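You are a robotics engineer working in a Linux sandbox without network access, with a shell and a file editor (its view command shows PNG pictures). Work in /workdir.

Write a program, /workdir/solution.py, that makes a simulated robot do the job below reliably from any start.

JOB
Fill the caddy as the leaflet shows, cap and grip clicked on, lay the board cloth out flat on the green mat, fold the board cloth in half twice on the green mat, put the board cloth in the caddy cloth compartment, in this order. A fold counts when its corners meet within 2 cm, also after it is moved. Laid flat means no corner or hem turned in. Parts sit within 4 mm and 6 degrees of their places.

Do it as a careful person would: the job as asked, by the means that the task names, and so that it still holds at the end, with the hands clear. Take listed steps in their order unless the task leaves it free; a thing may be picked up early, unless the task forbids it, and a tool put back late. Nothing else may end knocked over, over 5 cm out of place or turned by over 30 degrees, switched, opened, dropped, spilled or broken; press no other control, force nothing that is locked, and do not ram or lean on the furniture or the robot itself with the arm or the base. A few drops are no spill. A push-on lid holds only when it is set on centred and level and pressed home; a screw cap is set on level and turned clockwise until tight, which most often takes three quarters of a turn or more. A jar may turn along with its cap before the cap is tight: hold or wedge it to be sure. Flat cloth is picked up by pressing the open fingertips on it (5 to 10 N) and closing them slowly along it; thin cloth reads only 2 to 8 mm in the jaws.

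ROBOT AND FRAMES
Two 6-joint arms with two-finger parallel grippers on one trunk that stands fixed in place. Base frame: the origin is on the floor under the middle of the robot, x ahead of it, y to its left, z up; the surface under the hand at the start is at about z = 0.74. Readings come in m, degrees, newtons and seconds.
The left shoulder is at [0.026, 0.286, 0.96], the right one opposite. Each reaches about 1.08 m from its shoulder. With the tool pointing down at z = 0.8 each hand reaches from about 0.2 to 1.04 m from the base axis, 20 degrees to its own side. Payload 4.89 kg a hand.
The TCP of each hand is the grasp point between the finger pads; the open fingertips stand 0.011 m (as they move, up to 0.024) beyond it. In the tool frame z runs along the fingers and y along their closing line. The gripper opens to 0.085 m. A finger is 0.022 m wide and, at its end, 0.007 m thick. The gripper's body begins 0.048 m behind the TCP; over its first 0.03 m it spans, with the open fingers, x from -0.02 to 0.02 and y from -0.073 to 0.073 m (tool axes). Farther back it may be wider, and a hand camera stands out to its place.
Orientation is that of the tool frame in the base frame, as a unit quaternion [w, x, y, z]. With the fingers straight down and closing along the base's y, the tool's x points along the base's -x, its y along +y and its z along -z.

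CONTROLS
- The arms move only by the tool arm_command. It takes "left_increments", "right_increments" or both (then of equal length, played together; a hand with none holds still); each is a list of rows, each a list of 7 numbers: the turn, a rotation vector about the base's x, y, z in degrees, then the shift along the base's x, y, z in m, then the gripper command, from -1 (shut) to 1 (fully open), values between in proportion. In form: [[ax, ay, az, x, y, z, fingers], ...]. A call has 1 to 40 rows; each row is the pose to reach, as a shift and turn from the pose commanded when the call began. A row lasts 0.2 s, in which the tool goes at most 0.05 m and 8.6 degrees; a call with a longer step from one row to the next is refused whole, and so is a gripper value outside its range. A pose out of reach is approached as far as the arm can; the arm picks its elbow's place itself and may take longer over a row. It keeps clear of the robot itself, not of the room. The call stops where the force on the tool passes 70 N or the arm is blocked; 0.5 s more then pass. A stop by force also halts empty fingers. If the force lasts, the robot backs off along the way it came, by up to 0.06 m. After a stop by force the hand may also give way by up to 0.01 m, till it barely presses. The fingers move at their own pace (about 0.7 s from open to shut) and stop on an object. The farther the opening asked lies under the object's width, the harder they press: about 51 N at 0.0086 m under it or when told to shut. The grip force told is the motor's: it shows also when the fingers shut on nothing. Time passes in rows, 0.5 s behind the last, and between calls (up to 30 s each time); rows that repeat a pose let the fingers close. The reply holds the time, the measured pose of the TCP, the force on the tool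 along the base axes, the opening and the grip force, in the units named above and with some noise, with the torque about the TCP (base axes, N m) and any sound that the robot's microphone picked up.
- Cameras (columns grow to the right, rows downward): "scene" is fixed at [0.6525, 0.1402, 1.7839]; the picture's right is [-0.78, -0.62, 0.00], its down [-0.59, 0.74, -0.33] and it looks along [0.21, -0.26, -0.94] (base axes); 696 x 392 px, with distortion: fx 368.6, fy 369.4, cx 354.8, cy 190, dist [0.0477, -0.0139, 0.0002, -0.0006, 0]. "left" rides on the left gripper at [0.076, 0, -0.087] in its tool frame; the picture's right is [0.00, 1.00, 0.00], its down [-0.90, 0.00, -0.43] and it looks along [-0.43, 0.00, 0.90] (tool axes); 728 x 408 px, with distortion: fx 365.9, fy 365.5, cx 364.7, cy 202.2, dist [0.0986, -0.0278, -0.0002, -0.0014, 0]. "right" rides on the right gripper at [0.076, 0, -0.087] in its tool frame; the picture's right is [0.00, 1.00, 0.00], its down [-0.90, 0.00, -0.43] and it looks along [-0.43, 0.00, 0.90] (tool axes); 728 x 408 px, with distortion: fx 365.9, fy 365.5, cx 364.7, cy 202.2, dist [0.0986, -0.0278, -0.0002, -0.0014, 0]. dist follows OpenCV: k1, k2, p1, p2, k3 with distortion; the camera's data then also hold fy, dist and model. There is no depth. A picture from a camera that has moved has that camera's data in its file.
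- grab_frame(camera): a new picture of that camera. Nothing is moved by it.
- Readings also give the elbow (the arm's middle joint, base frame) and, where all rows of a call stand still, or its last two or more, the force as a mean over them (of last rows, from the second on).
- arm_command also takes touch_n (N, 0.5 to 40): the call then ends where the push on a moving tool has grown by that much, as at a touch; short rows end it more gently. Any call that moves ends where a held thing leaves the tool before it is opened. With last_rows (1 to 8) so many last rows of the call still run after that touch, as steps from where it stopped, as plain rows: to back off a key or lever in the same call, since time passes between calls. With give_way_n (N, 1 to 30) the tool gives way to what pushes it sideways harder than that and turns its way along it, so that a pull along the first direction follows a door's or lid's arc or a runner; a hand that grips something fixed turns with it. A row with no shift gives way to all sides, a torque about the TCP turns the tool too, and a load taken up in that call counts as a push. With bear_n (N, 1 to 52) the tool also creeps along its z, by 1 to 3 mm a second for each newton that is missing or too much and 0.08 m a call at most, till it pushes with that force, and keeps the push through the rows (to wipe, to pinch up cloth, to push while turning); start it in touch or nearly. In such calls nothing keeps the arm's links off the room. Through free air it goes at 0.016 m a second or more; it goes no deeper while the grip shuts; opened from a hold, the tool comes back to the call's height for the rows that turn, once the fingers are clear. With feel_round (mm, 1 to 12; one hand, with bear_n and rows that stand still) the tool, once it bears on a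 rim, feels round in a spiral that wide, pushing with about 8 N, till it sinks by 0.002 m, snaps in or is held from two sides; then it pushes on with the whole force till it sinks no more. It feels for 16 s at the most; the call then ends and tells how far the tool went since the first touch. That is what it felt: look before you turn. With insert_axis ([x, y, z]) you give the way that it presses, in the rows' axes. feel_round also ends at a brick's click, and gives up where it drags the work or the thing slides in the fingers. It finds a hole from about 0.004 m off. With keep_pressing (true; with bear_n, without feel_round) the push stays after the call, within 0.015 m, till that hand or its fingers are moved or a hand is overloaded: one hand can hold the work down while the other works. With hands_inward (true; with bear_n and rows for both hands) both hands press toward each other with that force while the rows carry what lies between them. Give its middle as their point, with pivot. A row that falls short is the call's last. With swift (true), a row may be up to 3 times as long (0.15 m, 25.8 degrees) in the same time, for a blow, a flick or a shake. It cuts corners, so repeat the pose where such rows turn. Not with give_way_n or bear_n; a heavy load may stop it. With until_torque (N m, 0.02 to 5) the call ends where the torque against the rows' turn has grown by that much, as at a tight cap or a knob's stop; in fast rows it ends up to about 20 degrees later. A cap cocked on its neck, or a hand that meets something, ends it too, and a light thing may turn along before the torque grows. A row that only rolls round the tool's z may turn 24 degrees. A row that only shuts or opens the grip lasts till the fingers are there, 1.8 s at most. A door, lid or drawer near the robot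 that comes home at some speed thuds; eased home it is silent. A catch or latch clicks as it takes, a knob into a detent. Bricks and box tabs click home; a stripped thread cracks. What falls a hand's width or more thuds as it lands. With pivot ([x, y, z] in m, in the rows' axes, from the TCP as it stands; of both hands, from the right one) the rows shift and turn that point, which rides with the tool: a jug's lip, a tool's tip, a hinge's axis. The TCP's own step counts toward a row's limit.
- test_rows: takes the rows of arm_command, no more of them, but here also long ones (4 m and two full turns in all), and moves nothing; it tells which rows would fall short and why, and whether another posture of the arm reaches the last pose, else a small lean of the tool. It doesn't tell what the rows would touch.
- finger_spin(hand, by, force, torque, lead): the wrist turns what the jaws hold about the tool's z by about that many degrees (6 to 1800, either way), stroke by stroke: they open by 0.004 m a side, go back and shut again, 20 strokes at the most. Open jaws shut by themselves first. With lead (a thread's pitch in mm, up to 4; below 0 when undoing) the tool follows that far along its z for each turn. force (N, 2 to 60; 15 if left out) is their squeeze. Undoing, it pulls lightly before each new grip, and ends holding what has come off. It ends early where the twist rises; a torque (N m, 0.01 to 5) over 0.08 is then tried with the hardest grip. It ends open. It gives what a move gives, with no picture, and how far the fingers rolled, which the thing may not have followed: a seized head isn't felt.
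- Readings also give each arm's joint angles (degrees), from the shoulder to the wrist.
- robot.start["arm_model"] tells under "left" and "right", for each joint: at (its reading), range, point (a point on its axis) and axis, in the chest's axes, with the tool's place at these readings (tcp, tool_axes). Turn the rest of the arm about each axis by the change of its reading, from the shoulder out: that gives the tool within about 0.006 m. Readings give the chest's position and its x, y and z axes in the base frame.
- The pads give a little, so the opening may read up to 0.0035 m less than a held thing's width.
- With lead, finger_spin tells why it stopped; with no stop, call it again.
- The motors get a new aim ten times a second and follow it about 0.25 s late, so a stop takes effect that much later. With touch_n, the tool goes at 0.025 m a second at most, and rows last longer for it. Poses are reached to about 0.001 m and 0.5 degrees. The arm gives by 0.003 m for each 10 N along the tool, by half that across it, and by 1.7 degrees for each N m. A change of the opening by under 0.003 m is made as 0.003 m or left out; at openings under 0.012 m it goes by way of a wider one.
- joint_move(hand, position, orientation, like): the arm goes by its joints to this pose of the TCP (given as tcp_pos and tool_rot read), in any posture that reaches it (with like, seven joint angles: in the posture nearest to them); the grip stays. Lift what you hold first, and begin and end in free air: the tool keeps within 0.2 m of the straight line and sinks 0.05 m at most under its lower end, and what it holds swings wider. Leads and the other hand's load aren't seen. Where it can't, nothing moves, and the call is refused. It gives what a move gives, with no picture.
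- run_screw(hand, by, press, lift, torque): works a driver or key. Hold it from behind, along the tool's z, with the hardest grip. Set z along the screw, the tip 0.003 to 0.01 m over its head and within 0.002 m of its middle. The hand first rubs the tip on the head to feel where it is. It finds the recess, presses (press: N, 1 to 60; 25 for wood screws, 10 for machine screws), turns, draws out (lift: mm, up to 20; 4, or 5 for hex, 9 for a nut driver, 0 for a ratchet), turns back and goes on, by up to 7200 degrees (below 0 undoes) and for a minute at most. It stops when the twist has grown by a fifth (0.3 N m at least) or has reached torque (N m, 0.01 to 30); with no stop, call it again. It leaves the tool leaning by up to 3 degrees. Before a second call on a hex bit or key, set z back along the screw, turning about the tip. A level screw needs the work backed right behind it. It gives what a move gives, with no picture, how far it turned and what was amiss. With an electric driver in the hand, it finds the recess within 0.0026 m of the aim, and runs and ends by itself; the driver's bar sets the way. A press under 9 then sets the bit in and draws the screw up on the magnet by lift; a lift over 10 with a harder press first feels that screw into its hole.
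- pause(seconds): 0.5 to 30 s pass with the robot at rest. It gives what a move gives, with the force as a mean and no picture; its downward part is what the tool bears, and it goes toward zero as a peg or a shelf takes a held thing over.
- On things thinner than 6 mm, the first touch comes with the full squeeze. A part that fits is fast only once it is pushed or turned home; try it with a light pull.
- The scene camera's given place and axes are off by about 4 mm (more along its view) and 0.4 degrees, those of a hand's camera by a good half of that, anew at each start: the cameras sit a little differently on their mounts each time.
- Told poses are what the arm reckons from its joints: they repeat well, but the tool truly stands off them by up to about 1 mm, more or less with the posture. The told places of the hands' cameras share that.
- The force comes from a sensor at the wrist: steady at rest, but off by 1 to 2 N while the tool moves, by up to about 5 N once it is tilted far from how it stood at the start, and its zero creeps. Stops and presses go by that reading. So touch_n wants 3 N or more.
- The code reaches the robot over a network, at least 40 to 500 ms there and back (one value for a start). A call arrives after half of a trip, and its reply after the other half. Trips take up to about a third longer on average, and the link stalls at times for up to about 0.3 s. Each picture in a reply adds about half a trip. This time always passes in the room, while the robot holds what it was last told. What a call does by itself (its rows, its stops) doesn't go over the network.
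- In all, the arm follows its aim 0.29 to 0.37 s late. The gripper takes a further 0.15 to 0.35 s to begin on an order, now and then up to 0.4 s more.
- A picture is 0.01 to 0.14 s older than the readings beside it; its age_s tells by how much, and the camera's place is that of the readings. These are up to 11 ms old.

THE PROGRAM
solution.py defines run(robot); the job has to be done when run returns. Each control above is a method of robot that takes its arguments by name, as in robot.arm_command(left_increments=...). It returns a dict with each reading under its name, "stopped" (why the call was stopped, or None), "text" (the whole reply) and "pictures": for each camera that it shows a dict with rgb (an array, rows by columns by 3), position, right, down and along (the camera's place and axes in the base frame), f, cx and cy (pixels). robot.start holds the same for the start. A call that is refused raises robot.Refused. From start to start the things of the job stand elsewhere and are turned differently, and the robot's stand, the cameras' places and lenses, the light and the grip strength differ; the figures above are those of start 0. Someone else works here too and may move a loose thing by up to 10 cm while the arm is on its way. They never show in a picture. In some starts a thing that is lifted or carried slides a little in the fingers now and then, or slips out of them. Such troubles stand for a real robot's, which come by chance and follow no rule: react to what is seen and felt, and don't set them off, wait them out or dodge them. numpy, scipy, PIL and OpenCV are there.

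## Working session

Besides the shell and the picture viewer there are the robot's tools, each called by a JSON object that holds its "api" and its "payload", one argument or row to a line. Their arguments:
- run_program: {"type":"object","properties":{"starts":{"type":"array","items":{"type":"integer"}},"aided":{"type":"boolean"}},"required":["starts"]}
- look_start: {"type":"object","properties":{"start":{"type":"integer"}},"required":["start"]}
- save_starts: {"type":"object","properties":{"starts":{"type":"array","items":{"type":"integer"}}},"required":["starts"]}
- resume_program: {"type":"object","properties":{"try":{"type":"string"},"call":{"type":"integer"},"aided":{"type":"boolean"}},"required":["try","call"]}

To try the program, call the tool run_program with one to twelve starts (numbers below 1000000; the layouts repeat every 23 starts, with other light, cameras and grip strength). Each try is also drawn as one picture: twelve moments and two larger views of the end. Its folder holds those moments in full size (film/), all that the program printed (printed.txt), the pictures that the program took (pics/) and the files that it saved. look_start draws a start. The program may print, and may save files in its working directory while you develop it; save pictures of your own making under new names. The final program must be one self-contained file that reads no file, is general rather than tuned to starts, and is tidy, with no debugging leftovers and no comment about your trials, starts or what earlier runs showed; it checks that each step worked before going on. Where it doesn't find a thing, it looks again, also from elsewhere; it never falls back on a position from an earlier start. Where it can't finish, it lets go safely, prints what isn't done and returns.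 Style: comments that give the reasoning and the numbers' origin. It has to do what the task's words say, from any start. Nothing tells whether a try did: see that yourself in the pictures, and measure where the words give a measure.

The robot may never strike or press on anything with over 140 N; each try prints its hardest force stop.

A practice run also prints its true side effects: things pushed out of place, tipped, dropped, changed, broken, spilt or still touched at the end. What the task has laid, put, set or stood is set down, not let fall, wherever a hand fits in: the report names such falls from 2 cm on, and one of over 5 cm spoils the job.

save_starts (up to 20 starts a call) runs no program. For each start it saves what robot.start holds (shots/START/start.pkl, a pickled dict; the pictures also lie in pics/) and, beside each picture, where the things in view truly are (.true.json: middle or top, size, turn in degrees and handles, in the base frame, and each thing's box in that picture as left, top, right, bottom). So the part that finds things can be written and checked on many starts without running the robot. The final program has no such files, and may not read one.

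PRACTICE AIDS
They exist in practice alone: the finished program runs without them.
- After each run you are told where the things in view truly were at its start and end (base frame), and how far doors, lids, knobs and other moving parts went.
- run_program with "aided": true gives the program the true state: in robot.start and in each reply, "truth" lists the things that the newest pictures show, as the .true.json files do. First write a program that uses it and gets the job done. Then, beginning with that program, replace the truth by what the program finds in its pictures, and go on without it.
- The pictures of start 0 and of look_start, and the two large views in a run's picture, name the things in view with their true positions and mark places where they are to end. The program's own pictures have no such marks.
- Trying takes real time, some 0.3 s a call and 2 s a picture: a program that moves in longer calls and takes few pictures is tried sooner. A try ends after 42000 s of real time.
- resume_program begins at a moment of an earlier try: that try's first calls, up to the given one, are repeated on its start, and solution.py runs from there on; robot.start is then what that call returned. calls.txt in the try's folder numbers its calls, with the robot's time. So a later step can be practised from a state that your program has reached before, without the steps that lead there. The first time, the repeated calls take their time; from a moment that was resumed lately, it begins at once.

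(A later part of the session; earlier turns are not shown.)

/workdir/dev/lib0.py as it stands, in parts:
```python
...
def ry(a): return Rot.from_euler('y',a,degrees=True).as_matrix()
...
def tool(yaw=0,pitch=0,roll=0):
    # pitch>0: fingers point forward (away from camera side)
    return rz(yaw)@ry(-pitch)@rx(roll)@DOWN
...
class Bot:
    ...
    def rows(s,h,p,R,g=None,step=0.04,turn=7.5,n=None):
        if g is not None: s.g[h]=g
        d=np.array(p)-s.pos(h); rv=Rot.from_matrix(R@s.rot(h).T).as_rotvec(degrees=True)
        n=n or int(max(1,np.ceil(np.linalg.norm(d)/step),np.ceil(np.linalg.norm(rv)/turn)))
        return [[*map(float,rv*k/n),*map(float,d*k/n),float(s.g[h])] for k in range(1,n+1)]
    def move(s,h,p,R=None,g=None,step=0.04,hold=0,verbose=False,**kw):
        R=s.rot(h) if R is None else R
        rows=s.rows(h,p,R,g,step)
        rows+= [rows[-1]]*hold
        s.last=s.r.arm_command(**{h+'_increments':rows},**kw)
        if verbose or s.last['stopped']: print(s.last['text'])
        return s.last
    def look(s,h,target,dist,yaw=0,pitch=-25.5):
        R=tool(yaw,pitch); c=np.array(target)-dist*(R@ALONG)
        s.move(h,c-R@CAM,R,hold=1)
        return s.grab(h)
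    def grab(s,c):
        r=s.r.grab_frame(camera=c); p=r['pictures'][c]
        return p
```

View /workdir/runs/004_start0/film.png

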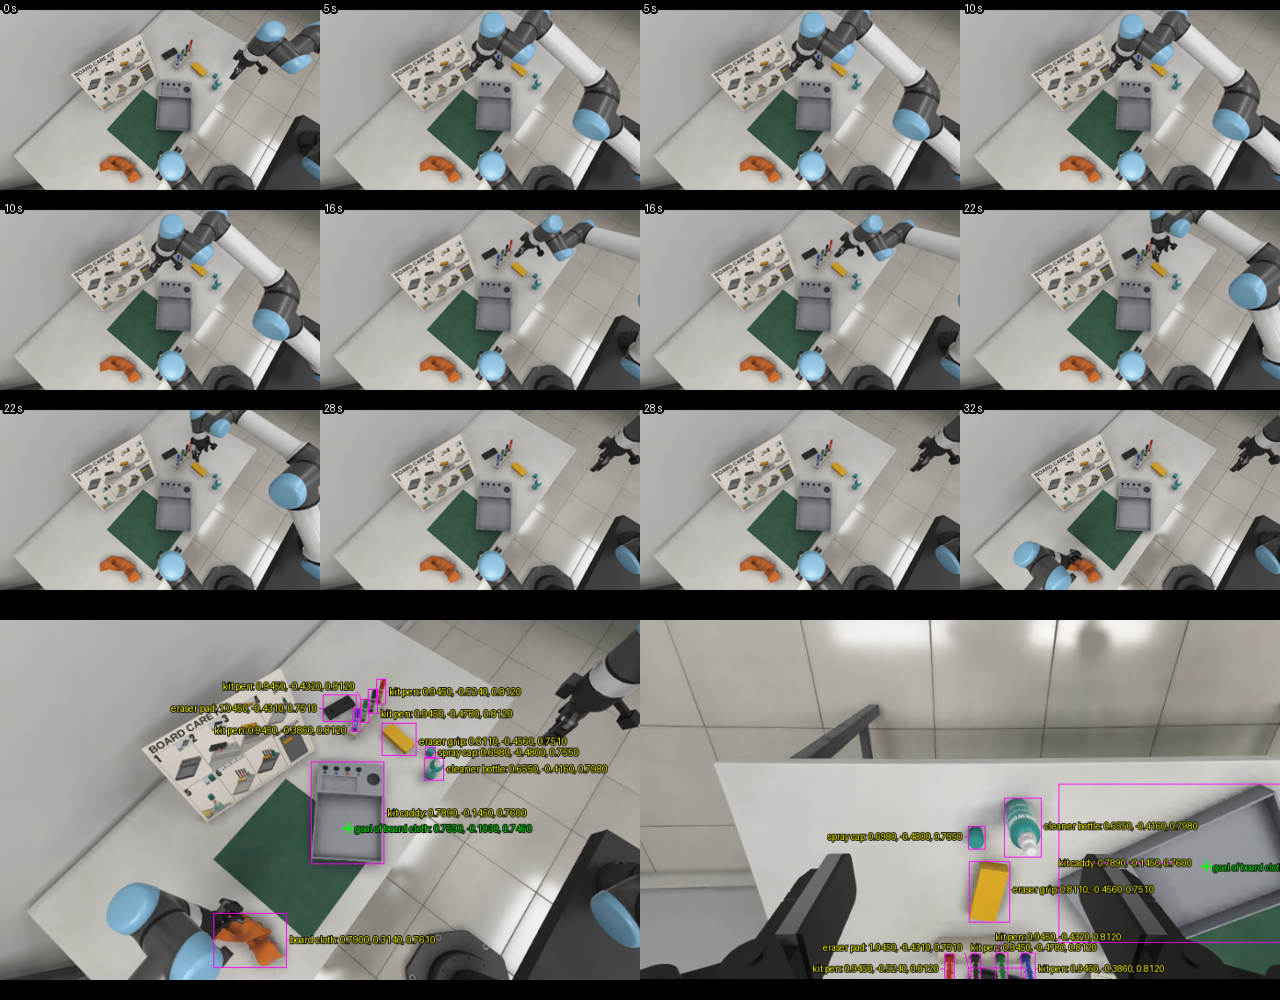

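```bash
cd /workdir; cat > dev/e2.py <<'E'
def short(r):
    return '\n'.join(l for l in r['text'].split('\n') if not l.startswith(('chest','left_elbow','right_elbow')))
def run(robot):
    b=Bot(robot)
    P={}
    b.move('right',[0.7,-0.3,1.1],tool(0,0))
    for p,R in [([0.95,-0.1,1.06],tool(0,15)),([0.8,-0.1,1.06],tool(0,0)),([1.0,-0.42,0.95],tool(0,0)),([0.96,-0.42,0.9],tool(0,0)),([1.13,-0.404,0.9],tool(170,0)@ry(0))]:
        try:
            r=robot.test_rows(right_increments=b.rows('right',p,R)); print(p,r['text'],r.keys())
        except robot.Refused as e: print('refused',e)
    r=b.move('right',[0.8,-0.1,1.06],tool(0,0)); print(short(r))
    b.move('right',[0.6,-0.25,1.0],tool(0,0))
    # left hand looks at right hand
    b.move('left',[0.6,0.2,1.05],tool(-90,0))
    r=b.move('left',[0.6,0.05,1.05],tool(-90,60)); print(short(r))
    P['h0']=b.grab('left')
    b.move('right',[0.6,-0.25,1.0],tool(90,0)); P['h1']=b.grab('left')
    b.move('right',[0.6,-0.25,1.0],tool(90,0),g=-1,hold=5); P['h2']=b.grab('left'); P['h3']=b.grab('right'); print(short(b.last))
    b.move('left',[0.6,0.25,1.05],tool(-90,0))
    b.move('left',[0.6,0.25,1.05],tool(0,0))
    b.move('right',[0.55,-0.5,1.05],tool(0,0),g=1)
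    cl=[t for t in robot.start['truth'] if t['name']=='board cloth'][0]; print(cl)
    c=np.array(cl['centre'])
    P['c0']=b.look('left',c,0.3,0,-10)
    C=np.array(cl['own_corners']); k=np.argmin(C[:,0]); q=C[k]+0.02*(c-C[k])/np.linalg.norm(c-C[k])
    b.move('left',[q[0],q[1],0.85],tool(0,0),g=0.2)
    r=b.move('left',[q[0],q[1],0.745],tool(0,0),touch_n=6); print(short(r))
    P['c1']=b.grab('left')
    r=robot.arm_command(left_increments=[[0,0,0,0,0,0,float(g)] for g in np.linspace(0.1,-1,10)]+[[0,0,0,0,0,0,-1]]*3,bear_n=7); print(short(r)); b.last=r; b.g['left']=-1
    P['c2']=b.grab('left')
    r=b.move('left',[q[0],q[1],1.25],tool(0,0),hold=3); print(short(r))
    r=b.move('left',[0.75,0.2,1.25],tool(0,0),hold=3); print(short(r))
    b.move('right',[0.7,-0.3,1.05],tool(90,0))
    b.move('right',[0.72,-0.15,1.05],tool(90,60))
    P['c3']=b.grab('right'); P['c4']=b.grab('scene'); P['c5']=b.grab('left')
    r=robot.grab_frame(camera='scene'); print([t for t in r['truth'] if t['name']=='board cloth'])
    for k,p in P.items(): cv2.imwrite('v_'+k+'.png',p['rgb'][:,:,::-1])
    pickle.dump(P,open('P.pkl','wb'))
E
cat dev/lib0.py dev/e2.py > solution.py
cat > dev/tile.py <<'E'
import sys, cv2, numpy as np, os
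# tile.py out cols scale files...
out,cols,sc=sys.argv[1],int(sys.argv[2]),float(sys.argv[3])
ims=[]
for f in sys.argv[4:]:
    im=cv2.imread(f)
    if sc!=1: im=cv2.resize(im,None,fx=sc,fy=sc,interpolation=cv2.INTER_AREA if sc<1 else cv2.INTER_CUBIC)
    cv2.putText(im,os.path.basename(f)[:-4],(3,14),0,0.5,(0,0,255),1); ims.append(im)
H=max(i.shape[0] for i in ims); W=max(i.shape[1] for i in ims)
ims=[cv2.copyMakeBorder(i,0,H-i.shape[0],0,W-i.shape[1],0) for i in ims]
while len(ims)%cols: ims.append(np.zeros_like(ims[0]))
cv2.imwrite(out,np.vstack([np.hstack(ims[j:j+cols]) for j in range(0,len(ims),cols)]))
E
```

```text
(no output)
```

{"api": "run_program", "payload": {
  "starts": [9],
  "aided": true
}}

```text
start 9: the program ran to its end; ended at 72 s after 34 calls; force stops 0; side effects: care cloth is still touched; picture: runs/005_start9/film.png
truly, at the start (base frame, m): kit caddy middle [0.881, -0.304, 0.758], turned -89.0 degrees; kit pen middle [0.945, -0.528, 0.812], turned -90.0 degrees; kit pen middle [0.945, -0.436, 0.812], turned -90.0 degrees; kit pen middle [0.945, -0.574, 0.812], turned -90.0 degrees; kit pen middle [0.945, -0.482, 0.812], turned -90.0 degrees; cleaner bottle middle [0.956, -0.623, 0.798], turned 35.0 degrees; eraser pad middle [0.653, -0.49, 0.751], turned -156.0 degrees; spray cap middle [1.027, -0.49, 0.755], turned 69.0 degrees; eraser grip middle [0.789, -0.506, 0.751], turned -138.0 degrees; board cloth middle [0.882, 0.263, 0.758], its own corners [[0.772, 0.229, 0.742], [0.879, 0.228, 0.741], [0.927, 0.386, 0.745], [0.921, 0.161, 0.743]], 30% lying open; green mat top [0.835, 0.008, 0.742], turned -90.0 degrees; caddy cloth compartment top [0.829, -0.305, 0.744], turned -89.0 degrees
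truly, at the end (base frame, m): kit caddy middle [0.881, -0.304, 0.758], turned -89.0 degrees; kit pen middle [0.945, -0.528, 0.812], turned -90.0 degrees; kit pen middle [0.945, -0.436, 0.812], turned -90.0 degrees; kit pen middle [0.945, -0.574, 0.812], turned -90.0 degrees; kit pen middle [0.945, -0.482, 0.812], turned -90.0 degrees; cleaner bottle middle [0.956, -0.623, 0.798], turned 35.0 degrees; eraser pad middle [0.653, -0.49, 0.751], turned -156.0 degrees; spray cap middle [1.027, -0.49, 0.755], turned 69.0 degrees; eraser grip middle [0.789, -0.506, 0.751], turned -138.0 degrees; board cloth middle [0.772, 0.197, 1.057], its own corners [[0.689, 0.188, 1.218], [0.737, 0.198, 0.937], [0.766, 0.115, 0.907], [0.728, 0.17, 1.043]], 12% lying open; green mat top [0.835, 0.008, 0.742], turned -90.0 degrees; caddy cloth compartment top [0.829, -0.305, 0.744], turned -89.0 degrees
d by as much as was asked; the commanded pose now lies on the row's line, as far along as the tool got
time: 55.4
left_tcp_pos: [0.7923, 0.2342, 0.769]
left_tool_rot: [0.003, -0.003, 1.0, 0.0]
left_force: [0.3, 0.4, 7.2]
left_mean force: [0.02, 0.49, 7.38]
left_wrist_torque: [0.02, -0.07, -0.02]
left_finger_gap: 0.0068
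left_grasp_force: 11.4
left_joint angles: [4.0, 49.3, 0.0, 76.0, 125.7, 90.0, 4.3]
right_tcp_pos: [0.5498, -0.5004, 1.0501]
right_tool_rot: [-0.001, -0.001, 1.0, 0.001]
right_force: [-0.3, 0.1, 0.1]
right_mean force: [-0.26, 0.27, -0.05]
right_wrist_torque: [0.0, -0.05, 0.01]
right_finger_gap: 0.0852
right_grasp_force: 0.0
right_joint angles: [-25.0, -0.3, 0.0, 104.0, 103.6, 89.9, -25.1]
left joints allow a turn about the tool's z of: [180.0, -170.0]
time: 59.9
left_tcp_pos: [0.7889, 0.2356, 1.2245]
left_tool_rot: [-0.002, 0.002, 1.0, -0.001]
left_force: [0.5, 0.0, -0.3]
left_wrist_torque: [-0.03, 0.09, 0.01]
left_finger_gap: 0.0016
left_grasp_force: 44.3
left_joint angles: [3.9, 50.5, 0.0, 2.3, 52.6, 89.9, 3.7]
left hand out of reach, approached as far as the arm can: row 13 (row 13: joint 3 at its end (1 is at the shoulder); short by 0.022 m and 0.0 degrees)
right_tcp_pos: [0.5501, -0.5001, 1.0499]
right_tool_rot: [-0.001, -0.001, 1.0, 0.001]
right_force: [-0.4, 0.2, 0.1]
right_wrist_torque: [-0.01, -0.07, 0.0]
right_finger_gap: 0.0852
right_grasp_force: 0.0
right_joint angles: [-25.0, -0.3, 0.0, 104.0, 103.6, 89.9, -25.1]
left joints allow a turn about the tool's z of: [170.0, -170.0]
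time: 62.0
left_tcp_pos: [0.7508, 0.2, 1.25]
left_tool_rot: [0.0, 0.001, 1.0, -0.002]
left_force: [-0.2, 0.2, -0.4]
left_mean force: [0.03, 0.02, -0.15]
left_wrist_torque: [-0.03, -0.02, 0.01]
left_finger_gap: 0.0016
left_grasp_force: 44.4
left_joint angles: [6.9, 42.3, 0.0, 14.0, 56.4, 89.8, 6.8]
right_tcp_pos: [0.55, -0.5003, 1.05]
right_tool_rot: [-0.001, -0.001, 1.0, 0.001]
right_force: [-0.4, -0.1, -0.1]
right_mean force: [-0.4, -0.03, 0.02]
right_wrist_torque: [0.04, -0.07, 0.0]
right_finger_gap: 0.0852
right_grasp_force: 0.0
right_joint angles: [-25.0, -0.3, 0.0, 104.0, 103.6, 89.9, -25.1]
left joints allow a turn about the tool's z of: [180.0, -160.0]
[{'name': 'board cloth', 'centre': [0.772, 0.197, 1.057], 'corners': [[0.78, 0.252, 0.948], [0.689, 0.188, 1.218], [0.766, 0.116, 0.907], [0.834, 0.22, 0.939]], 'top_z': 1.24, 'own_corners': [[0.689, 0.188, 1.218], [0.737, 0.199, 0.937], [0.766, 0.116, 0.907], [0.729, 0.17, 1.043]], 'lies_open': 0.11}]
```

```bash
cd /workdir/runs/005_start9; grep -v -E "^(left|right)_(wrist|grasp|elbow)" printed.txt | head -90 | cut -c1-600; python3 ../../dev/tile.py ../../dev/a.png 2 1 v_h*.png v_c*.png
```

```text
[0.95, -0.1, 1.06] right hand would fall short: row 9 (row 9: joint 3 at its end (1 is at the shoulder); short by 0.031 m and 1.0 degrees; no clear posture reaches the last pose from here; it does with the tool turned by [20.0, -21.0, 6.0] degrees about the base axes) dict_keys(['stopped', 'text', 'right hand would fall short', 'truth', 'pictures'])
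[0.8, -0.1, 1.06] every row is in reach dict_keys(['stopped', 'text', 'every row is in reach', 'truth', 'pictures'])
[1.0, -0.42, 0.95] right hand would fall short: row 8, 9 (row 8: joint 3 at its end (1 is at the shoulder); short by 0.021 m and 0.0 degrees; no clear posture reaches the last pose from here; it does with the tool turned by [0.0, -30.0, 0.0] degrees about the base axes) dict_keys(['stopped', 'text', 'right hand would fall short', 'truth', 'pictures'])
[0.96, -0.42, 0.9] every row is in reach dict_keys(['stopped', 'text', 'every row is in reach', 'truth', 'pictures'])
[1.13, -0.404, 0.9] right hand would fall short: row 14, 15, 16, 17, 18, 19, 20, 21, 22, 23 (row 14: joint 3 at its end (1 is at the shoulder); short by 0.023 m and 7.0 degrees; no clear posture reaches the last pose from here) dict_keys(['stopped', 'text', 'right hand would fall short', 'truth', 'pictures'])
time: 7.0
left_tcp_pos: [0.5522, 0.0944, 1.0667]
left_tool_rot: [-0.002, -0.001, 1.0, 0.0]
left_force: [0.0, -0.5, 0.0]
left_finger_gap: 0.0852
left_joint angles: [20.3, 12.1, 0.0, 87.6, 99.6, 89.9, 20.5]
right_tcp_pos: [0.8, -0.1005, 1.0601]
right_tool_rot: [0.0, 0.0, 1.0, -0.001]
right_force: [-0.6, -0.8, 0.4]
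right_finger_gap: 0.0852
right_joint angles: [13.8, 46.1, 0.0, 37.0, 83.0, 90.1, 13.8]
right joints allow a turn about the tool's z of: [160.0, -180.0]
time: 15.9
left_tcp_pos: [0.6001, 0.0502, 1.0505]
left_tool_rot: [0.351, 0.611, 0.615, -0.354]
left_force: [2.1, 0.1, 0.8]
left_finger_gap: 0.0852
left_joint angles: [2.8, 15.5, 0.0, 106.0, 126.3, 30.4, -84.1]
right_tcp_pos: [0.6001, -0.25, 0.9999]
right_tool_rot: [0.0, 0.0, 1.0, 0.0]
right_force: [0.2, 0.0, 0.1]
right_finger_gap: 0.0852
right_joint angles: [3.8, 11.1, 0.0, 99.0, 110.2, 90.0, 3.8]
left joints allow a turn about the tool's z of: [90.0, -260.0]
time: 23.2
left_tcp_pos: [0.6002, 0.0503, 1.0501]
left_tool_rot: [0.351, 0.611, 0.614, -0.355]
left_force: [2.0, 0.8, 0.4]
left_mean force: [2.04, 0.73, 0.58]
left_finger_gap: 0.0852
left_joint angles: [2.8, 15.6, 0.0, 106.1, 126.3, 30.3, -84.2]
right_tcp_pos: [0.6, -0.2498, 1.0]
right_tool_rot: [-0.001, -0.705, 0.709, 0.001]
right_force: [-0.3, -0.2, -0.1]
right_mean force: [-0.08, -0.07, -0.08]
right_finger_gap: 0.0
right_joint angles: [3.8, 11.2, 0.0, 98.9, 110.0, 89.9, -85.9]
right joints allow a turn about the tool's z of: [260.0, -90.0]
{'name': 'board cloth', 'centre': [0.882, 0.263, 0.758], 'corners': [[0.927, 0.386, 0.745], [0.765, 0.24, 0.768], [0.921, 0.161, 0.743], [1.0, 0.27, 0.777]], 'top_z': 0.798, 'own_corners': [[0.772, 0.229, 0.742], [0.879, 0.228, 0.741], [0.927, 0.386, 0.745], [0.921, 0.161, 0.743]], 'lies_open': 0.3}
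time: 45.7
left_tcp_pos: [0.7918, 0.2345, 0.7658]
left_tool_rot: [0.001, -0.001, 1.0, 0.002]
left_force: [-0.3, -0.6, 3.3]
left_finger_gap: 0.0512
left_joint angles: [4.1, 49.6, 0.0, 75.9, 125.6, 90.2, 4.2]
right_tcp_pos: [0.5499, -0.5004, 1.05]
right_tool_rot: [-0.001, -0.001, 1.0, 0.001]
right_force: [0.0, 0.3, 0.0]
right_finger_gap: 0.0852
right_joint angles: [-25.0, -0.3, 0.0, 104.0, 103.6, 89.9, -25.1]
left joints allow a turn about the tool's z of: [180.0, -170.0]
chest position: [0.0, -0.0001, 0.96]
chest axes: [[1.0, 0.0, 0.0], [0.0, 1.0, 0.0], [0.0, 0.0, 1.0]]
stopped in row 3 (left hand): the force on the tool changed by as much as was asked; the commanded pose now lies on the row's line, as far along as the tool got
time: 45.7
left_tcp_pos: [0.7918, 0.2345, 0.7658]
left_tool_rot: [0.001, -0.001, 1.0, 0.002]
left_force: [-0.3, -0.6, 3.3]
left_finger_gap: 0.0512
left_joint angles: [4.1, 49.6, 0.0, 75.9, 125.6, 90.2, 4.2]
right_tcp_pos: [0.5499, -0.5004, 1.05]
right_tool_rot: [-0.001, -0.001, 1.0, 0.001]
right_force: [0.0, 0.3, 0.0]
right_finger_gap: 0.0852
right_joint angles: [-25.0, -0.3, 0.0, 104.0, 103.6, 89.9, -25.1]
left joints allow a turn about the tool's z of: [180.0, -170.0]
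stopped in row 3 (left hand): the force on the tool changed by as much as was asked; the commanded pose now lies on the row's line, as far along as the tool got
time: 55.4
left_tcp_pos: [0.7923, 0.2342, 0.769]
left_tool_rot: [0.003, -0.003, 1.0, 0.0]
left_force: [0.3, 0.4, 7.2]
left_mean force: [0.02, 0.49, 7.38]
left_finger_gap: 0.0068
left_joint angles: [4.0, 49.3, 0.0, 76.0, 125.7, 90.0, 4.3]
right_tcp_pos: [0.5498, -0.5004, 1.0501]
right_tool_rot: [-0.001, -0.001, 1.0, 0.001]
right_force: [-0.3, 0.1, 0.1]
right_mean force: [-0.26, 0.27, -0.05]
right_finger_gap: 0.0852
right_joint angles: [-25.0, -0.3, 0.0, 104.0, 103.6, 89.9, -25.1]
left joints allow a turn about the tool's z of: [180.0, -170.0]
time: 59.9
left_tcp_pos: [0.7889, 0.2356, 1.2245]
left_tool_rot: [-0.002, 0.002, 1.0, -0.001]
left_force: [0.5, 0.0, -0.3]
```

View /workdir/dev/a.png

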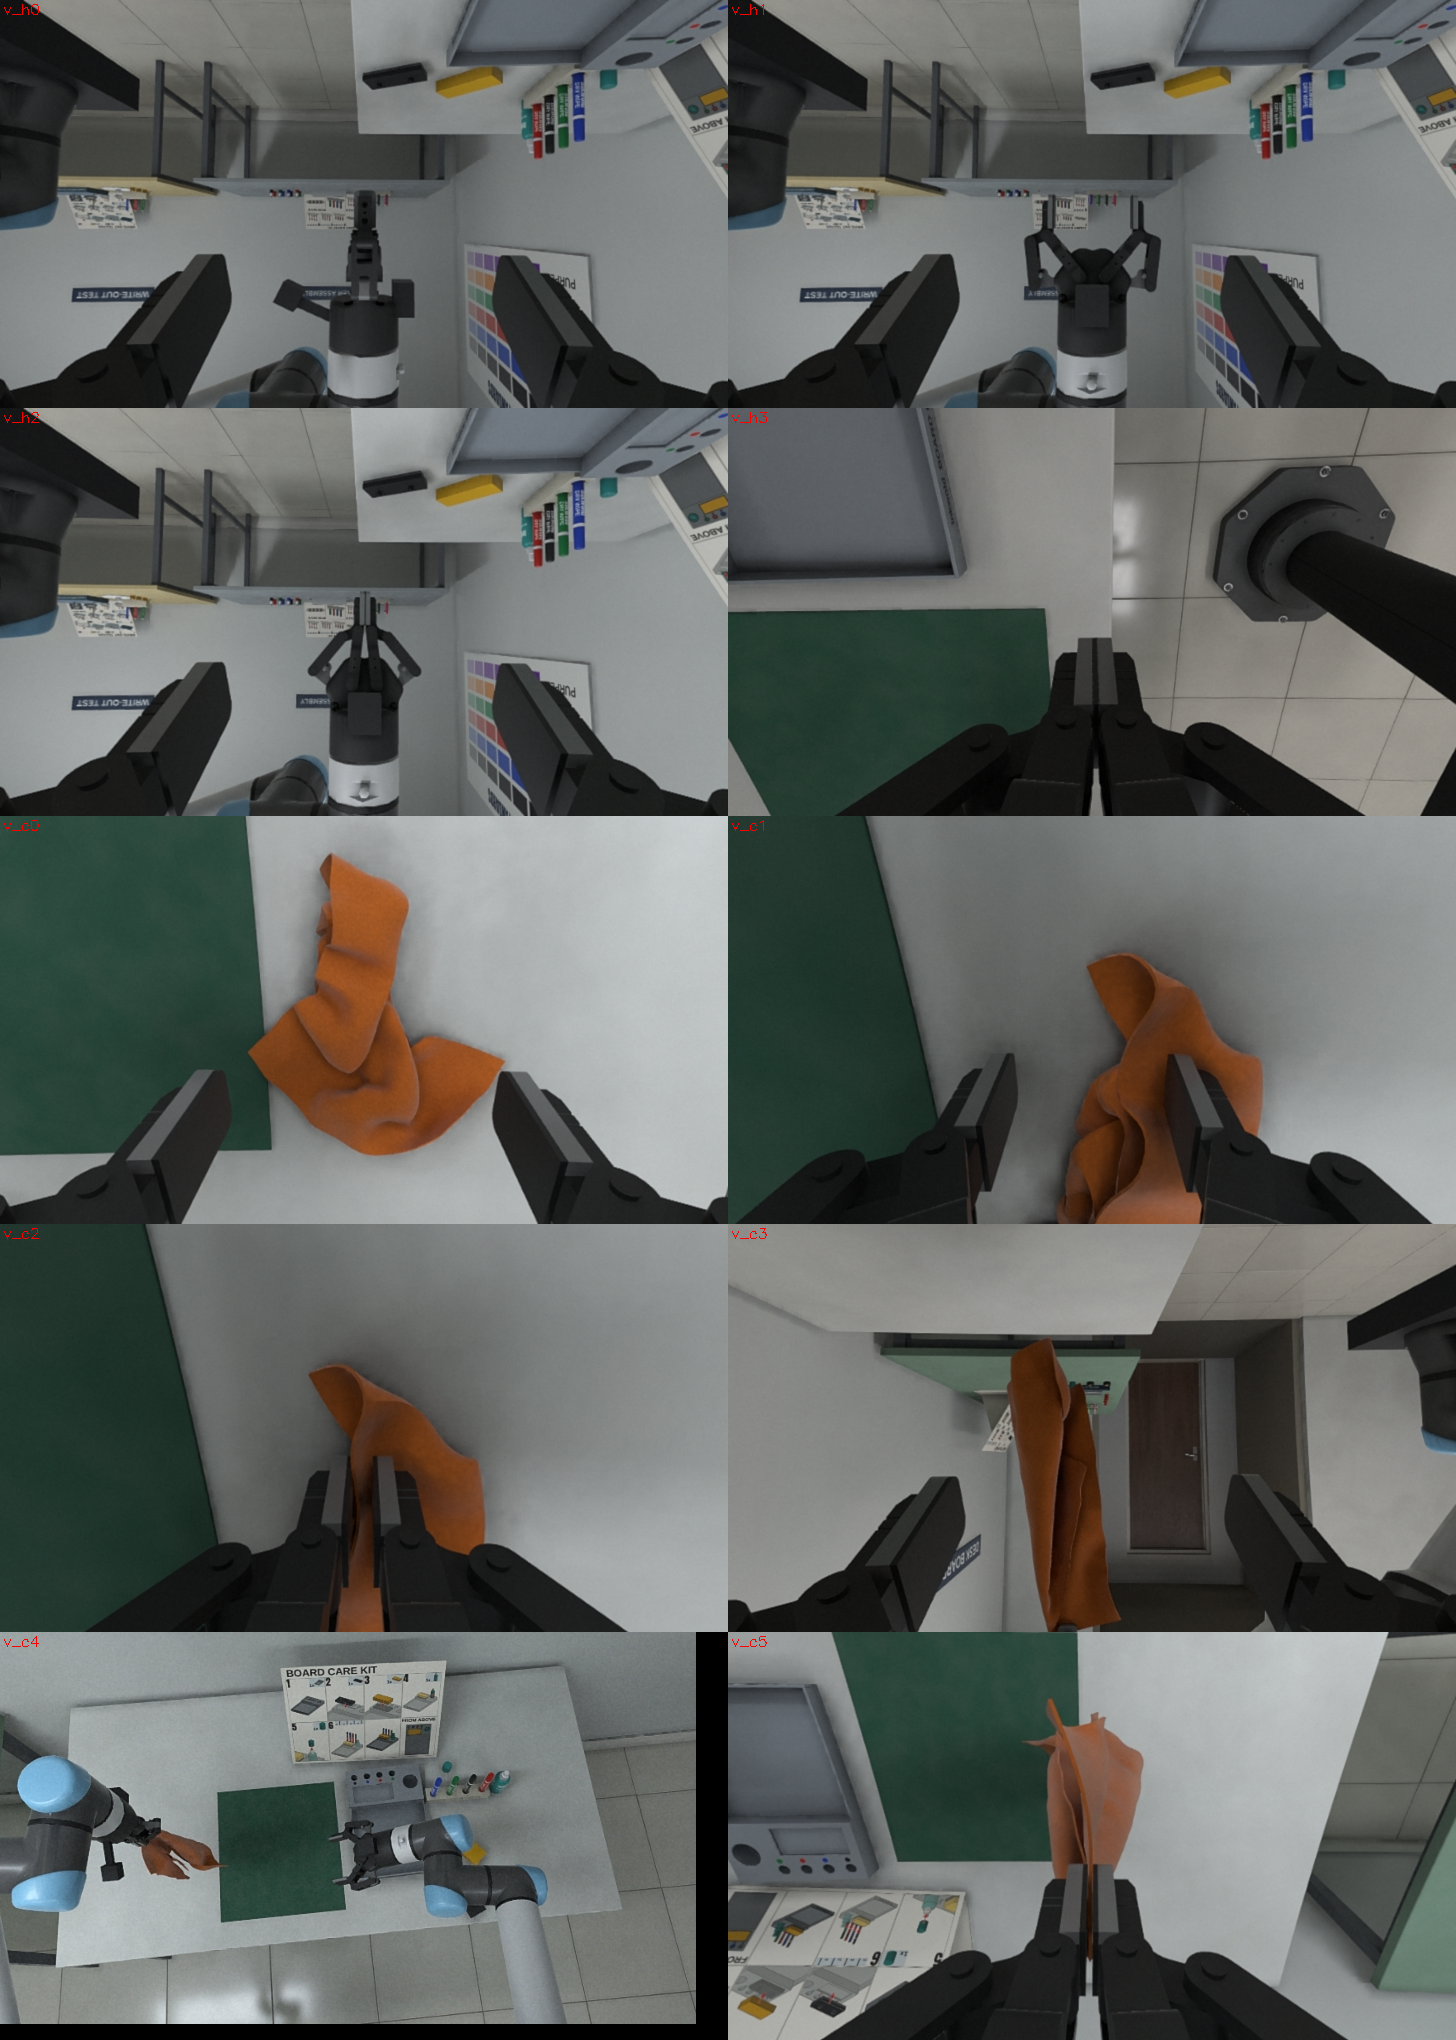

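```bash
cd /workdir; mkdir -p src; cat > dev/chk.py <<'E'
import pickle, numpy as np
np.set_printoptions(precision=4,suppress=True)
for i in [0,3,5,9,12]:
    s=pickle.load(open(f'shots/{i}/start.pkl','rb'))
    print(i,s['chest position'],s['chest axes'])
    for h in ['left','right']:
        m=s['arm_model'][h]; P=np.array(m['point']); A=np.array(m['axis']); n=A[1]
        pl=lambda v: v-n*(v@n)
        print('  ',h,P[0],m['at'],'L1',np.linalg.norm(pl(P[3]-P[1])).round(4),'L2',np.linalg.norm(pl(P[4]-P[3])).round(4),'lat',[round(float((p-P[0])@n),4) for p in P[1:]],'d5',np.linalg.norm(np.cross(P[6]-P[5],A[6])).round(4),'d6',round(float((P[5]-m['tcp'])[2]),4), m['range'][1:])
E
python3 dev/chk.py
python3 - <<'E'
import pickle, cv2
P=pickle.load(open('/workdir/runs/005_start9/P.pkl','rb'))
import numpy as np
a=[cv2.resize(P[k]['rgb'][170:408,250:480,::-1][::-1,::-1],None,fx=2.5,fy=2.5,interpolation=cv2.INTER_CUBIC) for k in ['h0','h1','h2']]
cv2.imwrite('/workdir/dev/a.png',np.hstack(a))
print(P['h0']['position'],P['h0']['along'],P['h0']['down'])
E
```

```text
0 [0.0, 0.0001, 0.96] [[1.0, 0.0, 0.0], [0.0, 1.0, 0.0], [0.0, 0.0, 1.0]]
   left [0.06 0.42 0.  ] [14.07, 19.92, 0.0, 89.38, 109.3, 90.01, 14.08] L1 0.4251 L2 0.3921 lat [-0.1381, -0.1381, -0.007, -0.007, -0.134, -0.134] d5 0.1 d6 0.2421 [[-95.0, 112.0], [0.0, 0.0], [2.0, 164.0], [-66.0, 273.0], [-170.0, 170.0], [-175.0, 175.0]]
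   right [ 0.06 -0.42  0.  ] [-12.6, 8.96, 0.0, 98.55, 107.59, 90.01, -12.65] L1 0.425 L2 0.392 lat [0.138, 0.138, 0.007, 0.007, 0.134, 0.134] d5 0.1 d6 0.242 [[-95.0, 112.0], [0.0, 0.0], [2.0, 164.0], [-66.0, 273.0], [-170.0, 170.0], [-175.0, 175.0]]
3 [0.0002, 0.0001, 0.9601] [[1.0, 0.0, 0.0], [0.0, 1.0, 0.0], [0.0, 0.0, 1.0]]
   left [0.06 0.42 0.  ] [1.92, 16.73, 0.0, 82.1, 98.98, 89.96, 1.98] L1 0.425 L2 0.392 lat [-0.138, -0.138, -0.007, -0.007, -0.134, -0.134] d5 0.1 d6 0.2417 [[-95.0, 112.0], [0.0, 0.0], [2.0, 164.0], [-66.0, 273.0], [-170.0, 170.0], [-175.0, 175.0]]
   right [ 0.06 -0.42  0.  ] [-46.34, -12.22, 0.0, 123.63, 111.37, 90.04, -46.42] L1 0.425 L2 0.392 lat [0.138, 0.138, 0.007, 0.007, 0.134, 0.1339] d5 0.0999 d6 0.2421 [[-95.0, 112.0], [0.0, 0.0], [2.0, 164.0], [-66.0, 273.0], [-170.0, 170.0], [-175.0, 175.0]]
5 [0.0, -0.0001, 0.96] [[1.0, 0.0, 0.0], [0.0, 1.0, 0.0], [0.0, 0.0, 1.0]]
   left [0.06 0.42 0.  ] [22.52, 14.0, 0.0, 82.52, 96.43, 90.01, 22.49] L1 0.425 L2 0.392 lat [-0.138, -0.138, -0.007, -0.007, -0.134, -0.134] d5 0.1001 d6 0.2422 [[-95.0, 112.0], [0.0, 0.0], [2.0, 164.0], [-66.0, 273.0], [-170.0, 170.0], [-175.0, 175.0]]
   right [ 0.06 -0.42  0.  ] [-59.55, -15.81, 0.0, 112.41, 96.59, 90.0, -59.58] L1 0.425 L2 0.392 lat [0.138, 0.138, 0.007, 0.007, 0.134, 0.134] d5 0.1 d6 0.2421 [[-95.0, 112.0], [0.0, 0.0], [2.0, 164.0], [-66.0, 273.0], [-170.0, 170.0], [-175.0, 175.0]]
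9 [0.0, -0.0001, 0.96] [[1.0, 0.0, 0.0], [0.0, 1.0, 0.0], [0.0, 0.0, 1.0]]
   left [0.06 0.42 0.  ] [20.33, 12.13, 0.0, 87.61, 99.58, 89.92, 20.45] L1 0.425 L2 0.392 lat [-0.138, -0.138, -0.007, -0.007, -0.134, -0.1341] d5 0.1 d6 0.2424 [[-95.0, 112.0], [0.0, 0.0], [2.0, 164.0], [-66.0, 273.0], [-170.0, 170.0], [-175.0, 175.0]]
   right [ 0.06 -0.42  0.  ] [-11.75, -10.65, 0.0, 116.44, 105.81, 89.99, -11.75] L1 0.425 L2 0.392 lat [0.138, 0.138, 0.007, 0.007, 0.134, 0.134] d5 0.1 d6 0.242 [[-95.0, 112.0], [0.0, 0.0], [2.0, 164.0], [-66.0, 273.0], [-170.0, 170.0], [-175.0, 175.0]]
12 [-0.0, 0.0, 0.9602] [[1.0, 0.0, 0.0], [0.0, 1.0, 0.0], [0.0, 0.0, 1.0]]
   left [0.06 0.42 0.  ] [19.33, 11.3, 0.0, 90.77, 102.02, 89.99, 19.46] L1 0.425 L2 0.392 lat [-0.138, -0.138, -0.007, -0.0069, -0.134, -0.134] d5 0.0999 d6 0.2421 [[-95.0, 112.0], [0.0, 0.0], [2.0, 164.0], [-66.0, 273.0], [-170.0, 170.0], [-175.0, 175.0]]
   right [ 0.06 -0.42  0.  ] [-4.05, -0.25, 0.0, 111.67, 111.43, 89.98, -4.01] L1 0.425 L2 0.392 lat [0.138, 0.138, 0.007, 0.007, 0.134, 0.134] d5 0.1 d6 0.2421 [[-95.0, 112.0], [0.0, 0.0], [2.0, 164.0], [-66.0, 273.0], [-170.0, 170.0], [-175.0, 175.0]]
[0.5984 0.1643 1.0279] [ 8.000e-04 -9.967e-01 -8.110e-02] [ 0.007  -0.0811  0.9967]
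```

View /workdir/dev/a.png

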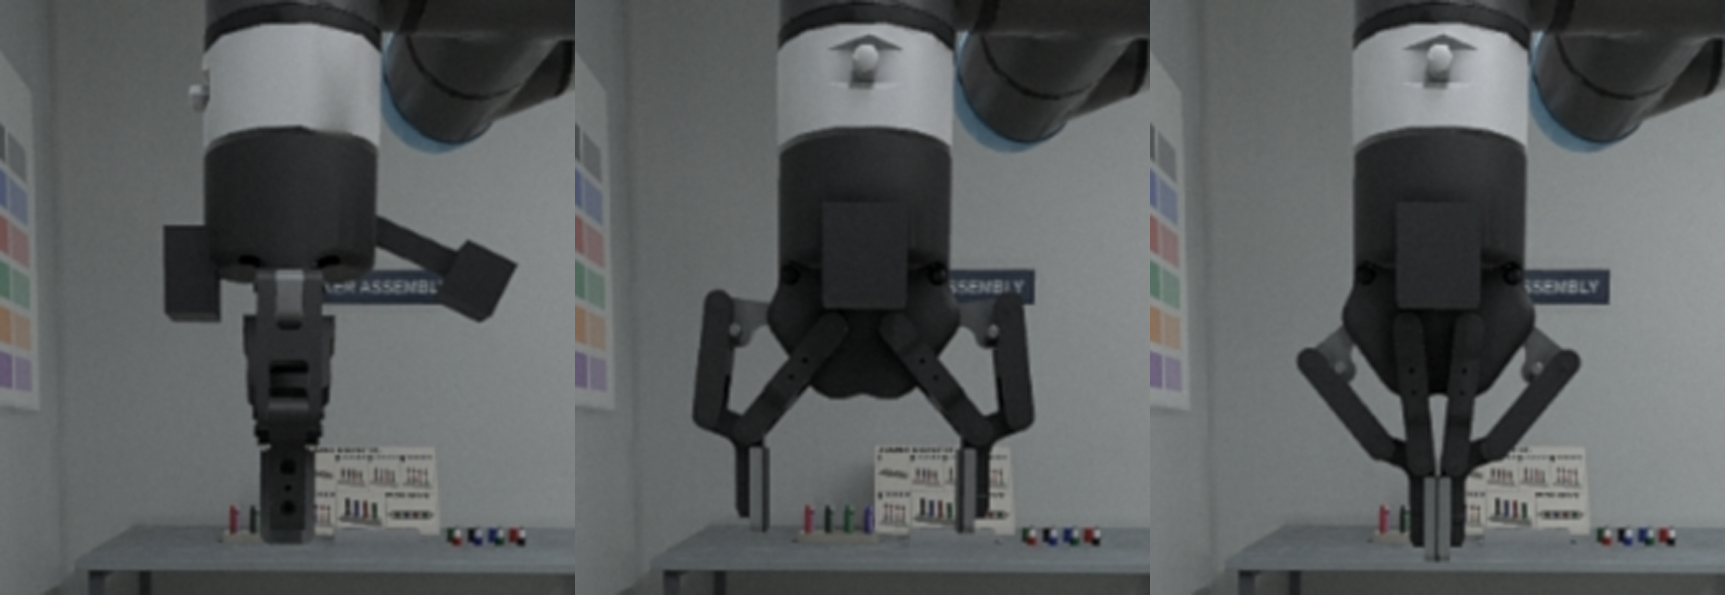

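```bash
cd /workdir; cat > dev/rect.py <<'E'
import pickle, json, numpy as np, cv2
def project(p,X):
    d=np.asarray(X,float)-p['position']; z=d@p['along']; x=d@p['right']/z; y=d@p['down']/z
    k1,k2,p1,p2,k3=p['dist']; r2=x*x+y*y; k=1+r2*(k1+r2*(k2+r2*k3))
    xd=x*k+2*p1*x*y+p2*(r2+2*x*x); yd=y*k+p1*(r2+2*y*y)+2*p2*x*y
    uv=np.stack([p['f']*xd+p['cx'],p['fy']*yd+p['cy']],-1)
    uv[(z<=0)|(r2>2.2)]=-1e4
    return uv
def top(p,z,x0,x1,y0,y1,res):
    xs=np.arange(x1,x0,-res); ys=np.arange(y1,y0,-res)
    X=np.stack([*np.meshgrid(xs,ys,indexing='ij'),np.full((len(xs),len(ys)),z)],-1)
    uv=project(p,X).astype(np.float32)
    return cv2.remap(p['rgb'],uv[...,0],uv[...,1],cv2.INTER_CUBIC)
if __name__=='__main__':
    ims=[]
    for i in [0,3,5,9,14,15,20,21]:
        s=pickle.load(open(f'shots/{i}/start.pkl','rb'))
        im=top(s['pictures']['scene'],0.74,0.5,1.5,-1.0,0.9,0.0025)[:,:,::-1].copy()
        for x in np.arange(0.6,1.5,0.1): cv2.line(im,(0,int((1.5-x)/.0025)),(760,int((1.5-x)/.0025)),(0,255,255),1) if round(x*10)%2==0 else None; cv2.putText(im,'%.1f'%x,(0,int((1.5-x)/.0025)),0,0.35,(0,0,255),1)
        for y in np.arange(-0.8,0.9,0.2): cv2.line(im,(int((0.9-y)/.0025),0),(int((0.9-y)/.0025),400),(0,255,255),1); cv2.putText(im,'%.1f'%y,(int((0.9-y)/.0025),395),0,0.35,(0,0,255),1)
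        cv2.putText(im,str(i),(25,25),0,0.8,(0,0,255),2); ims.append(im)
    cv2.imwrite('dev/a.png',np.vstack([np.hstack(ims[j:j+2]) for j in range(0,8,2)]))
E
python3 dev/rect.py
```

```text
(no output)
```

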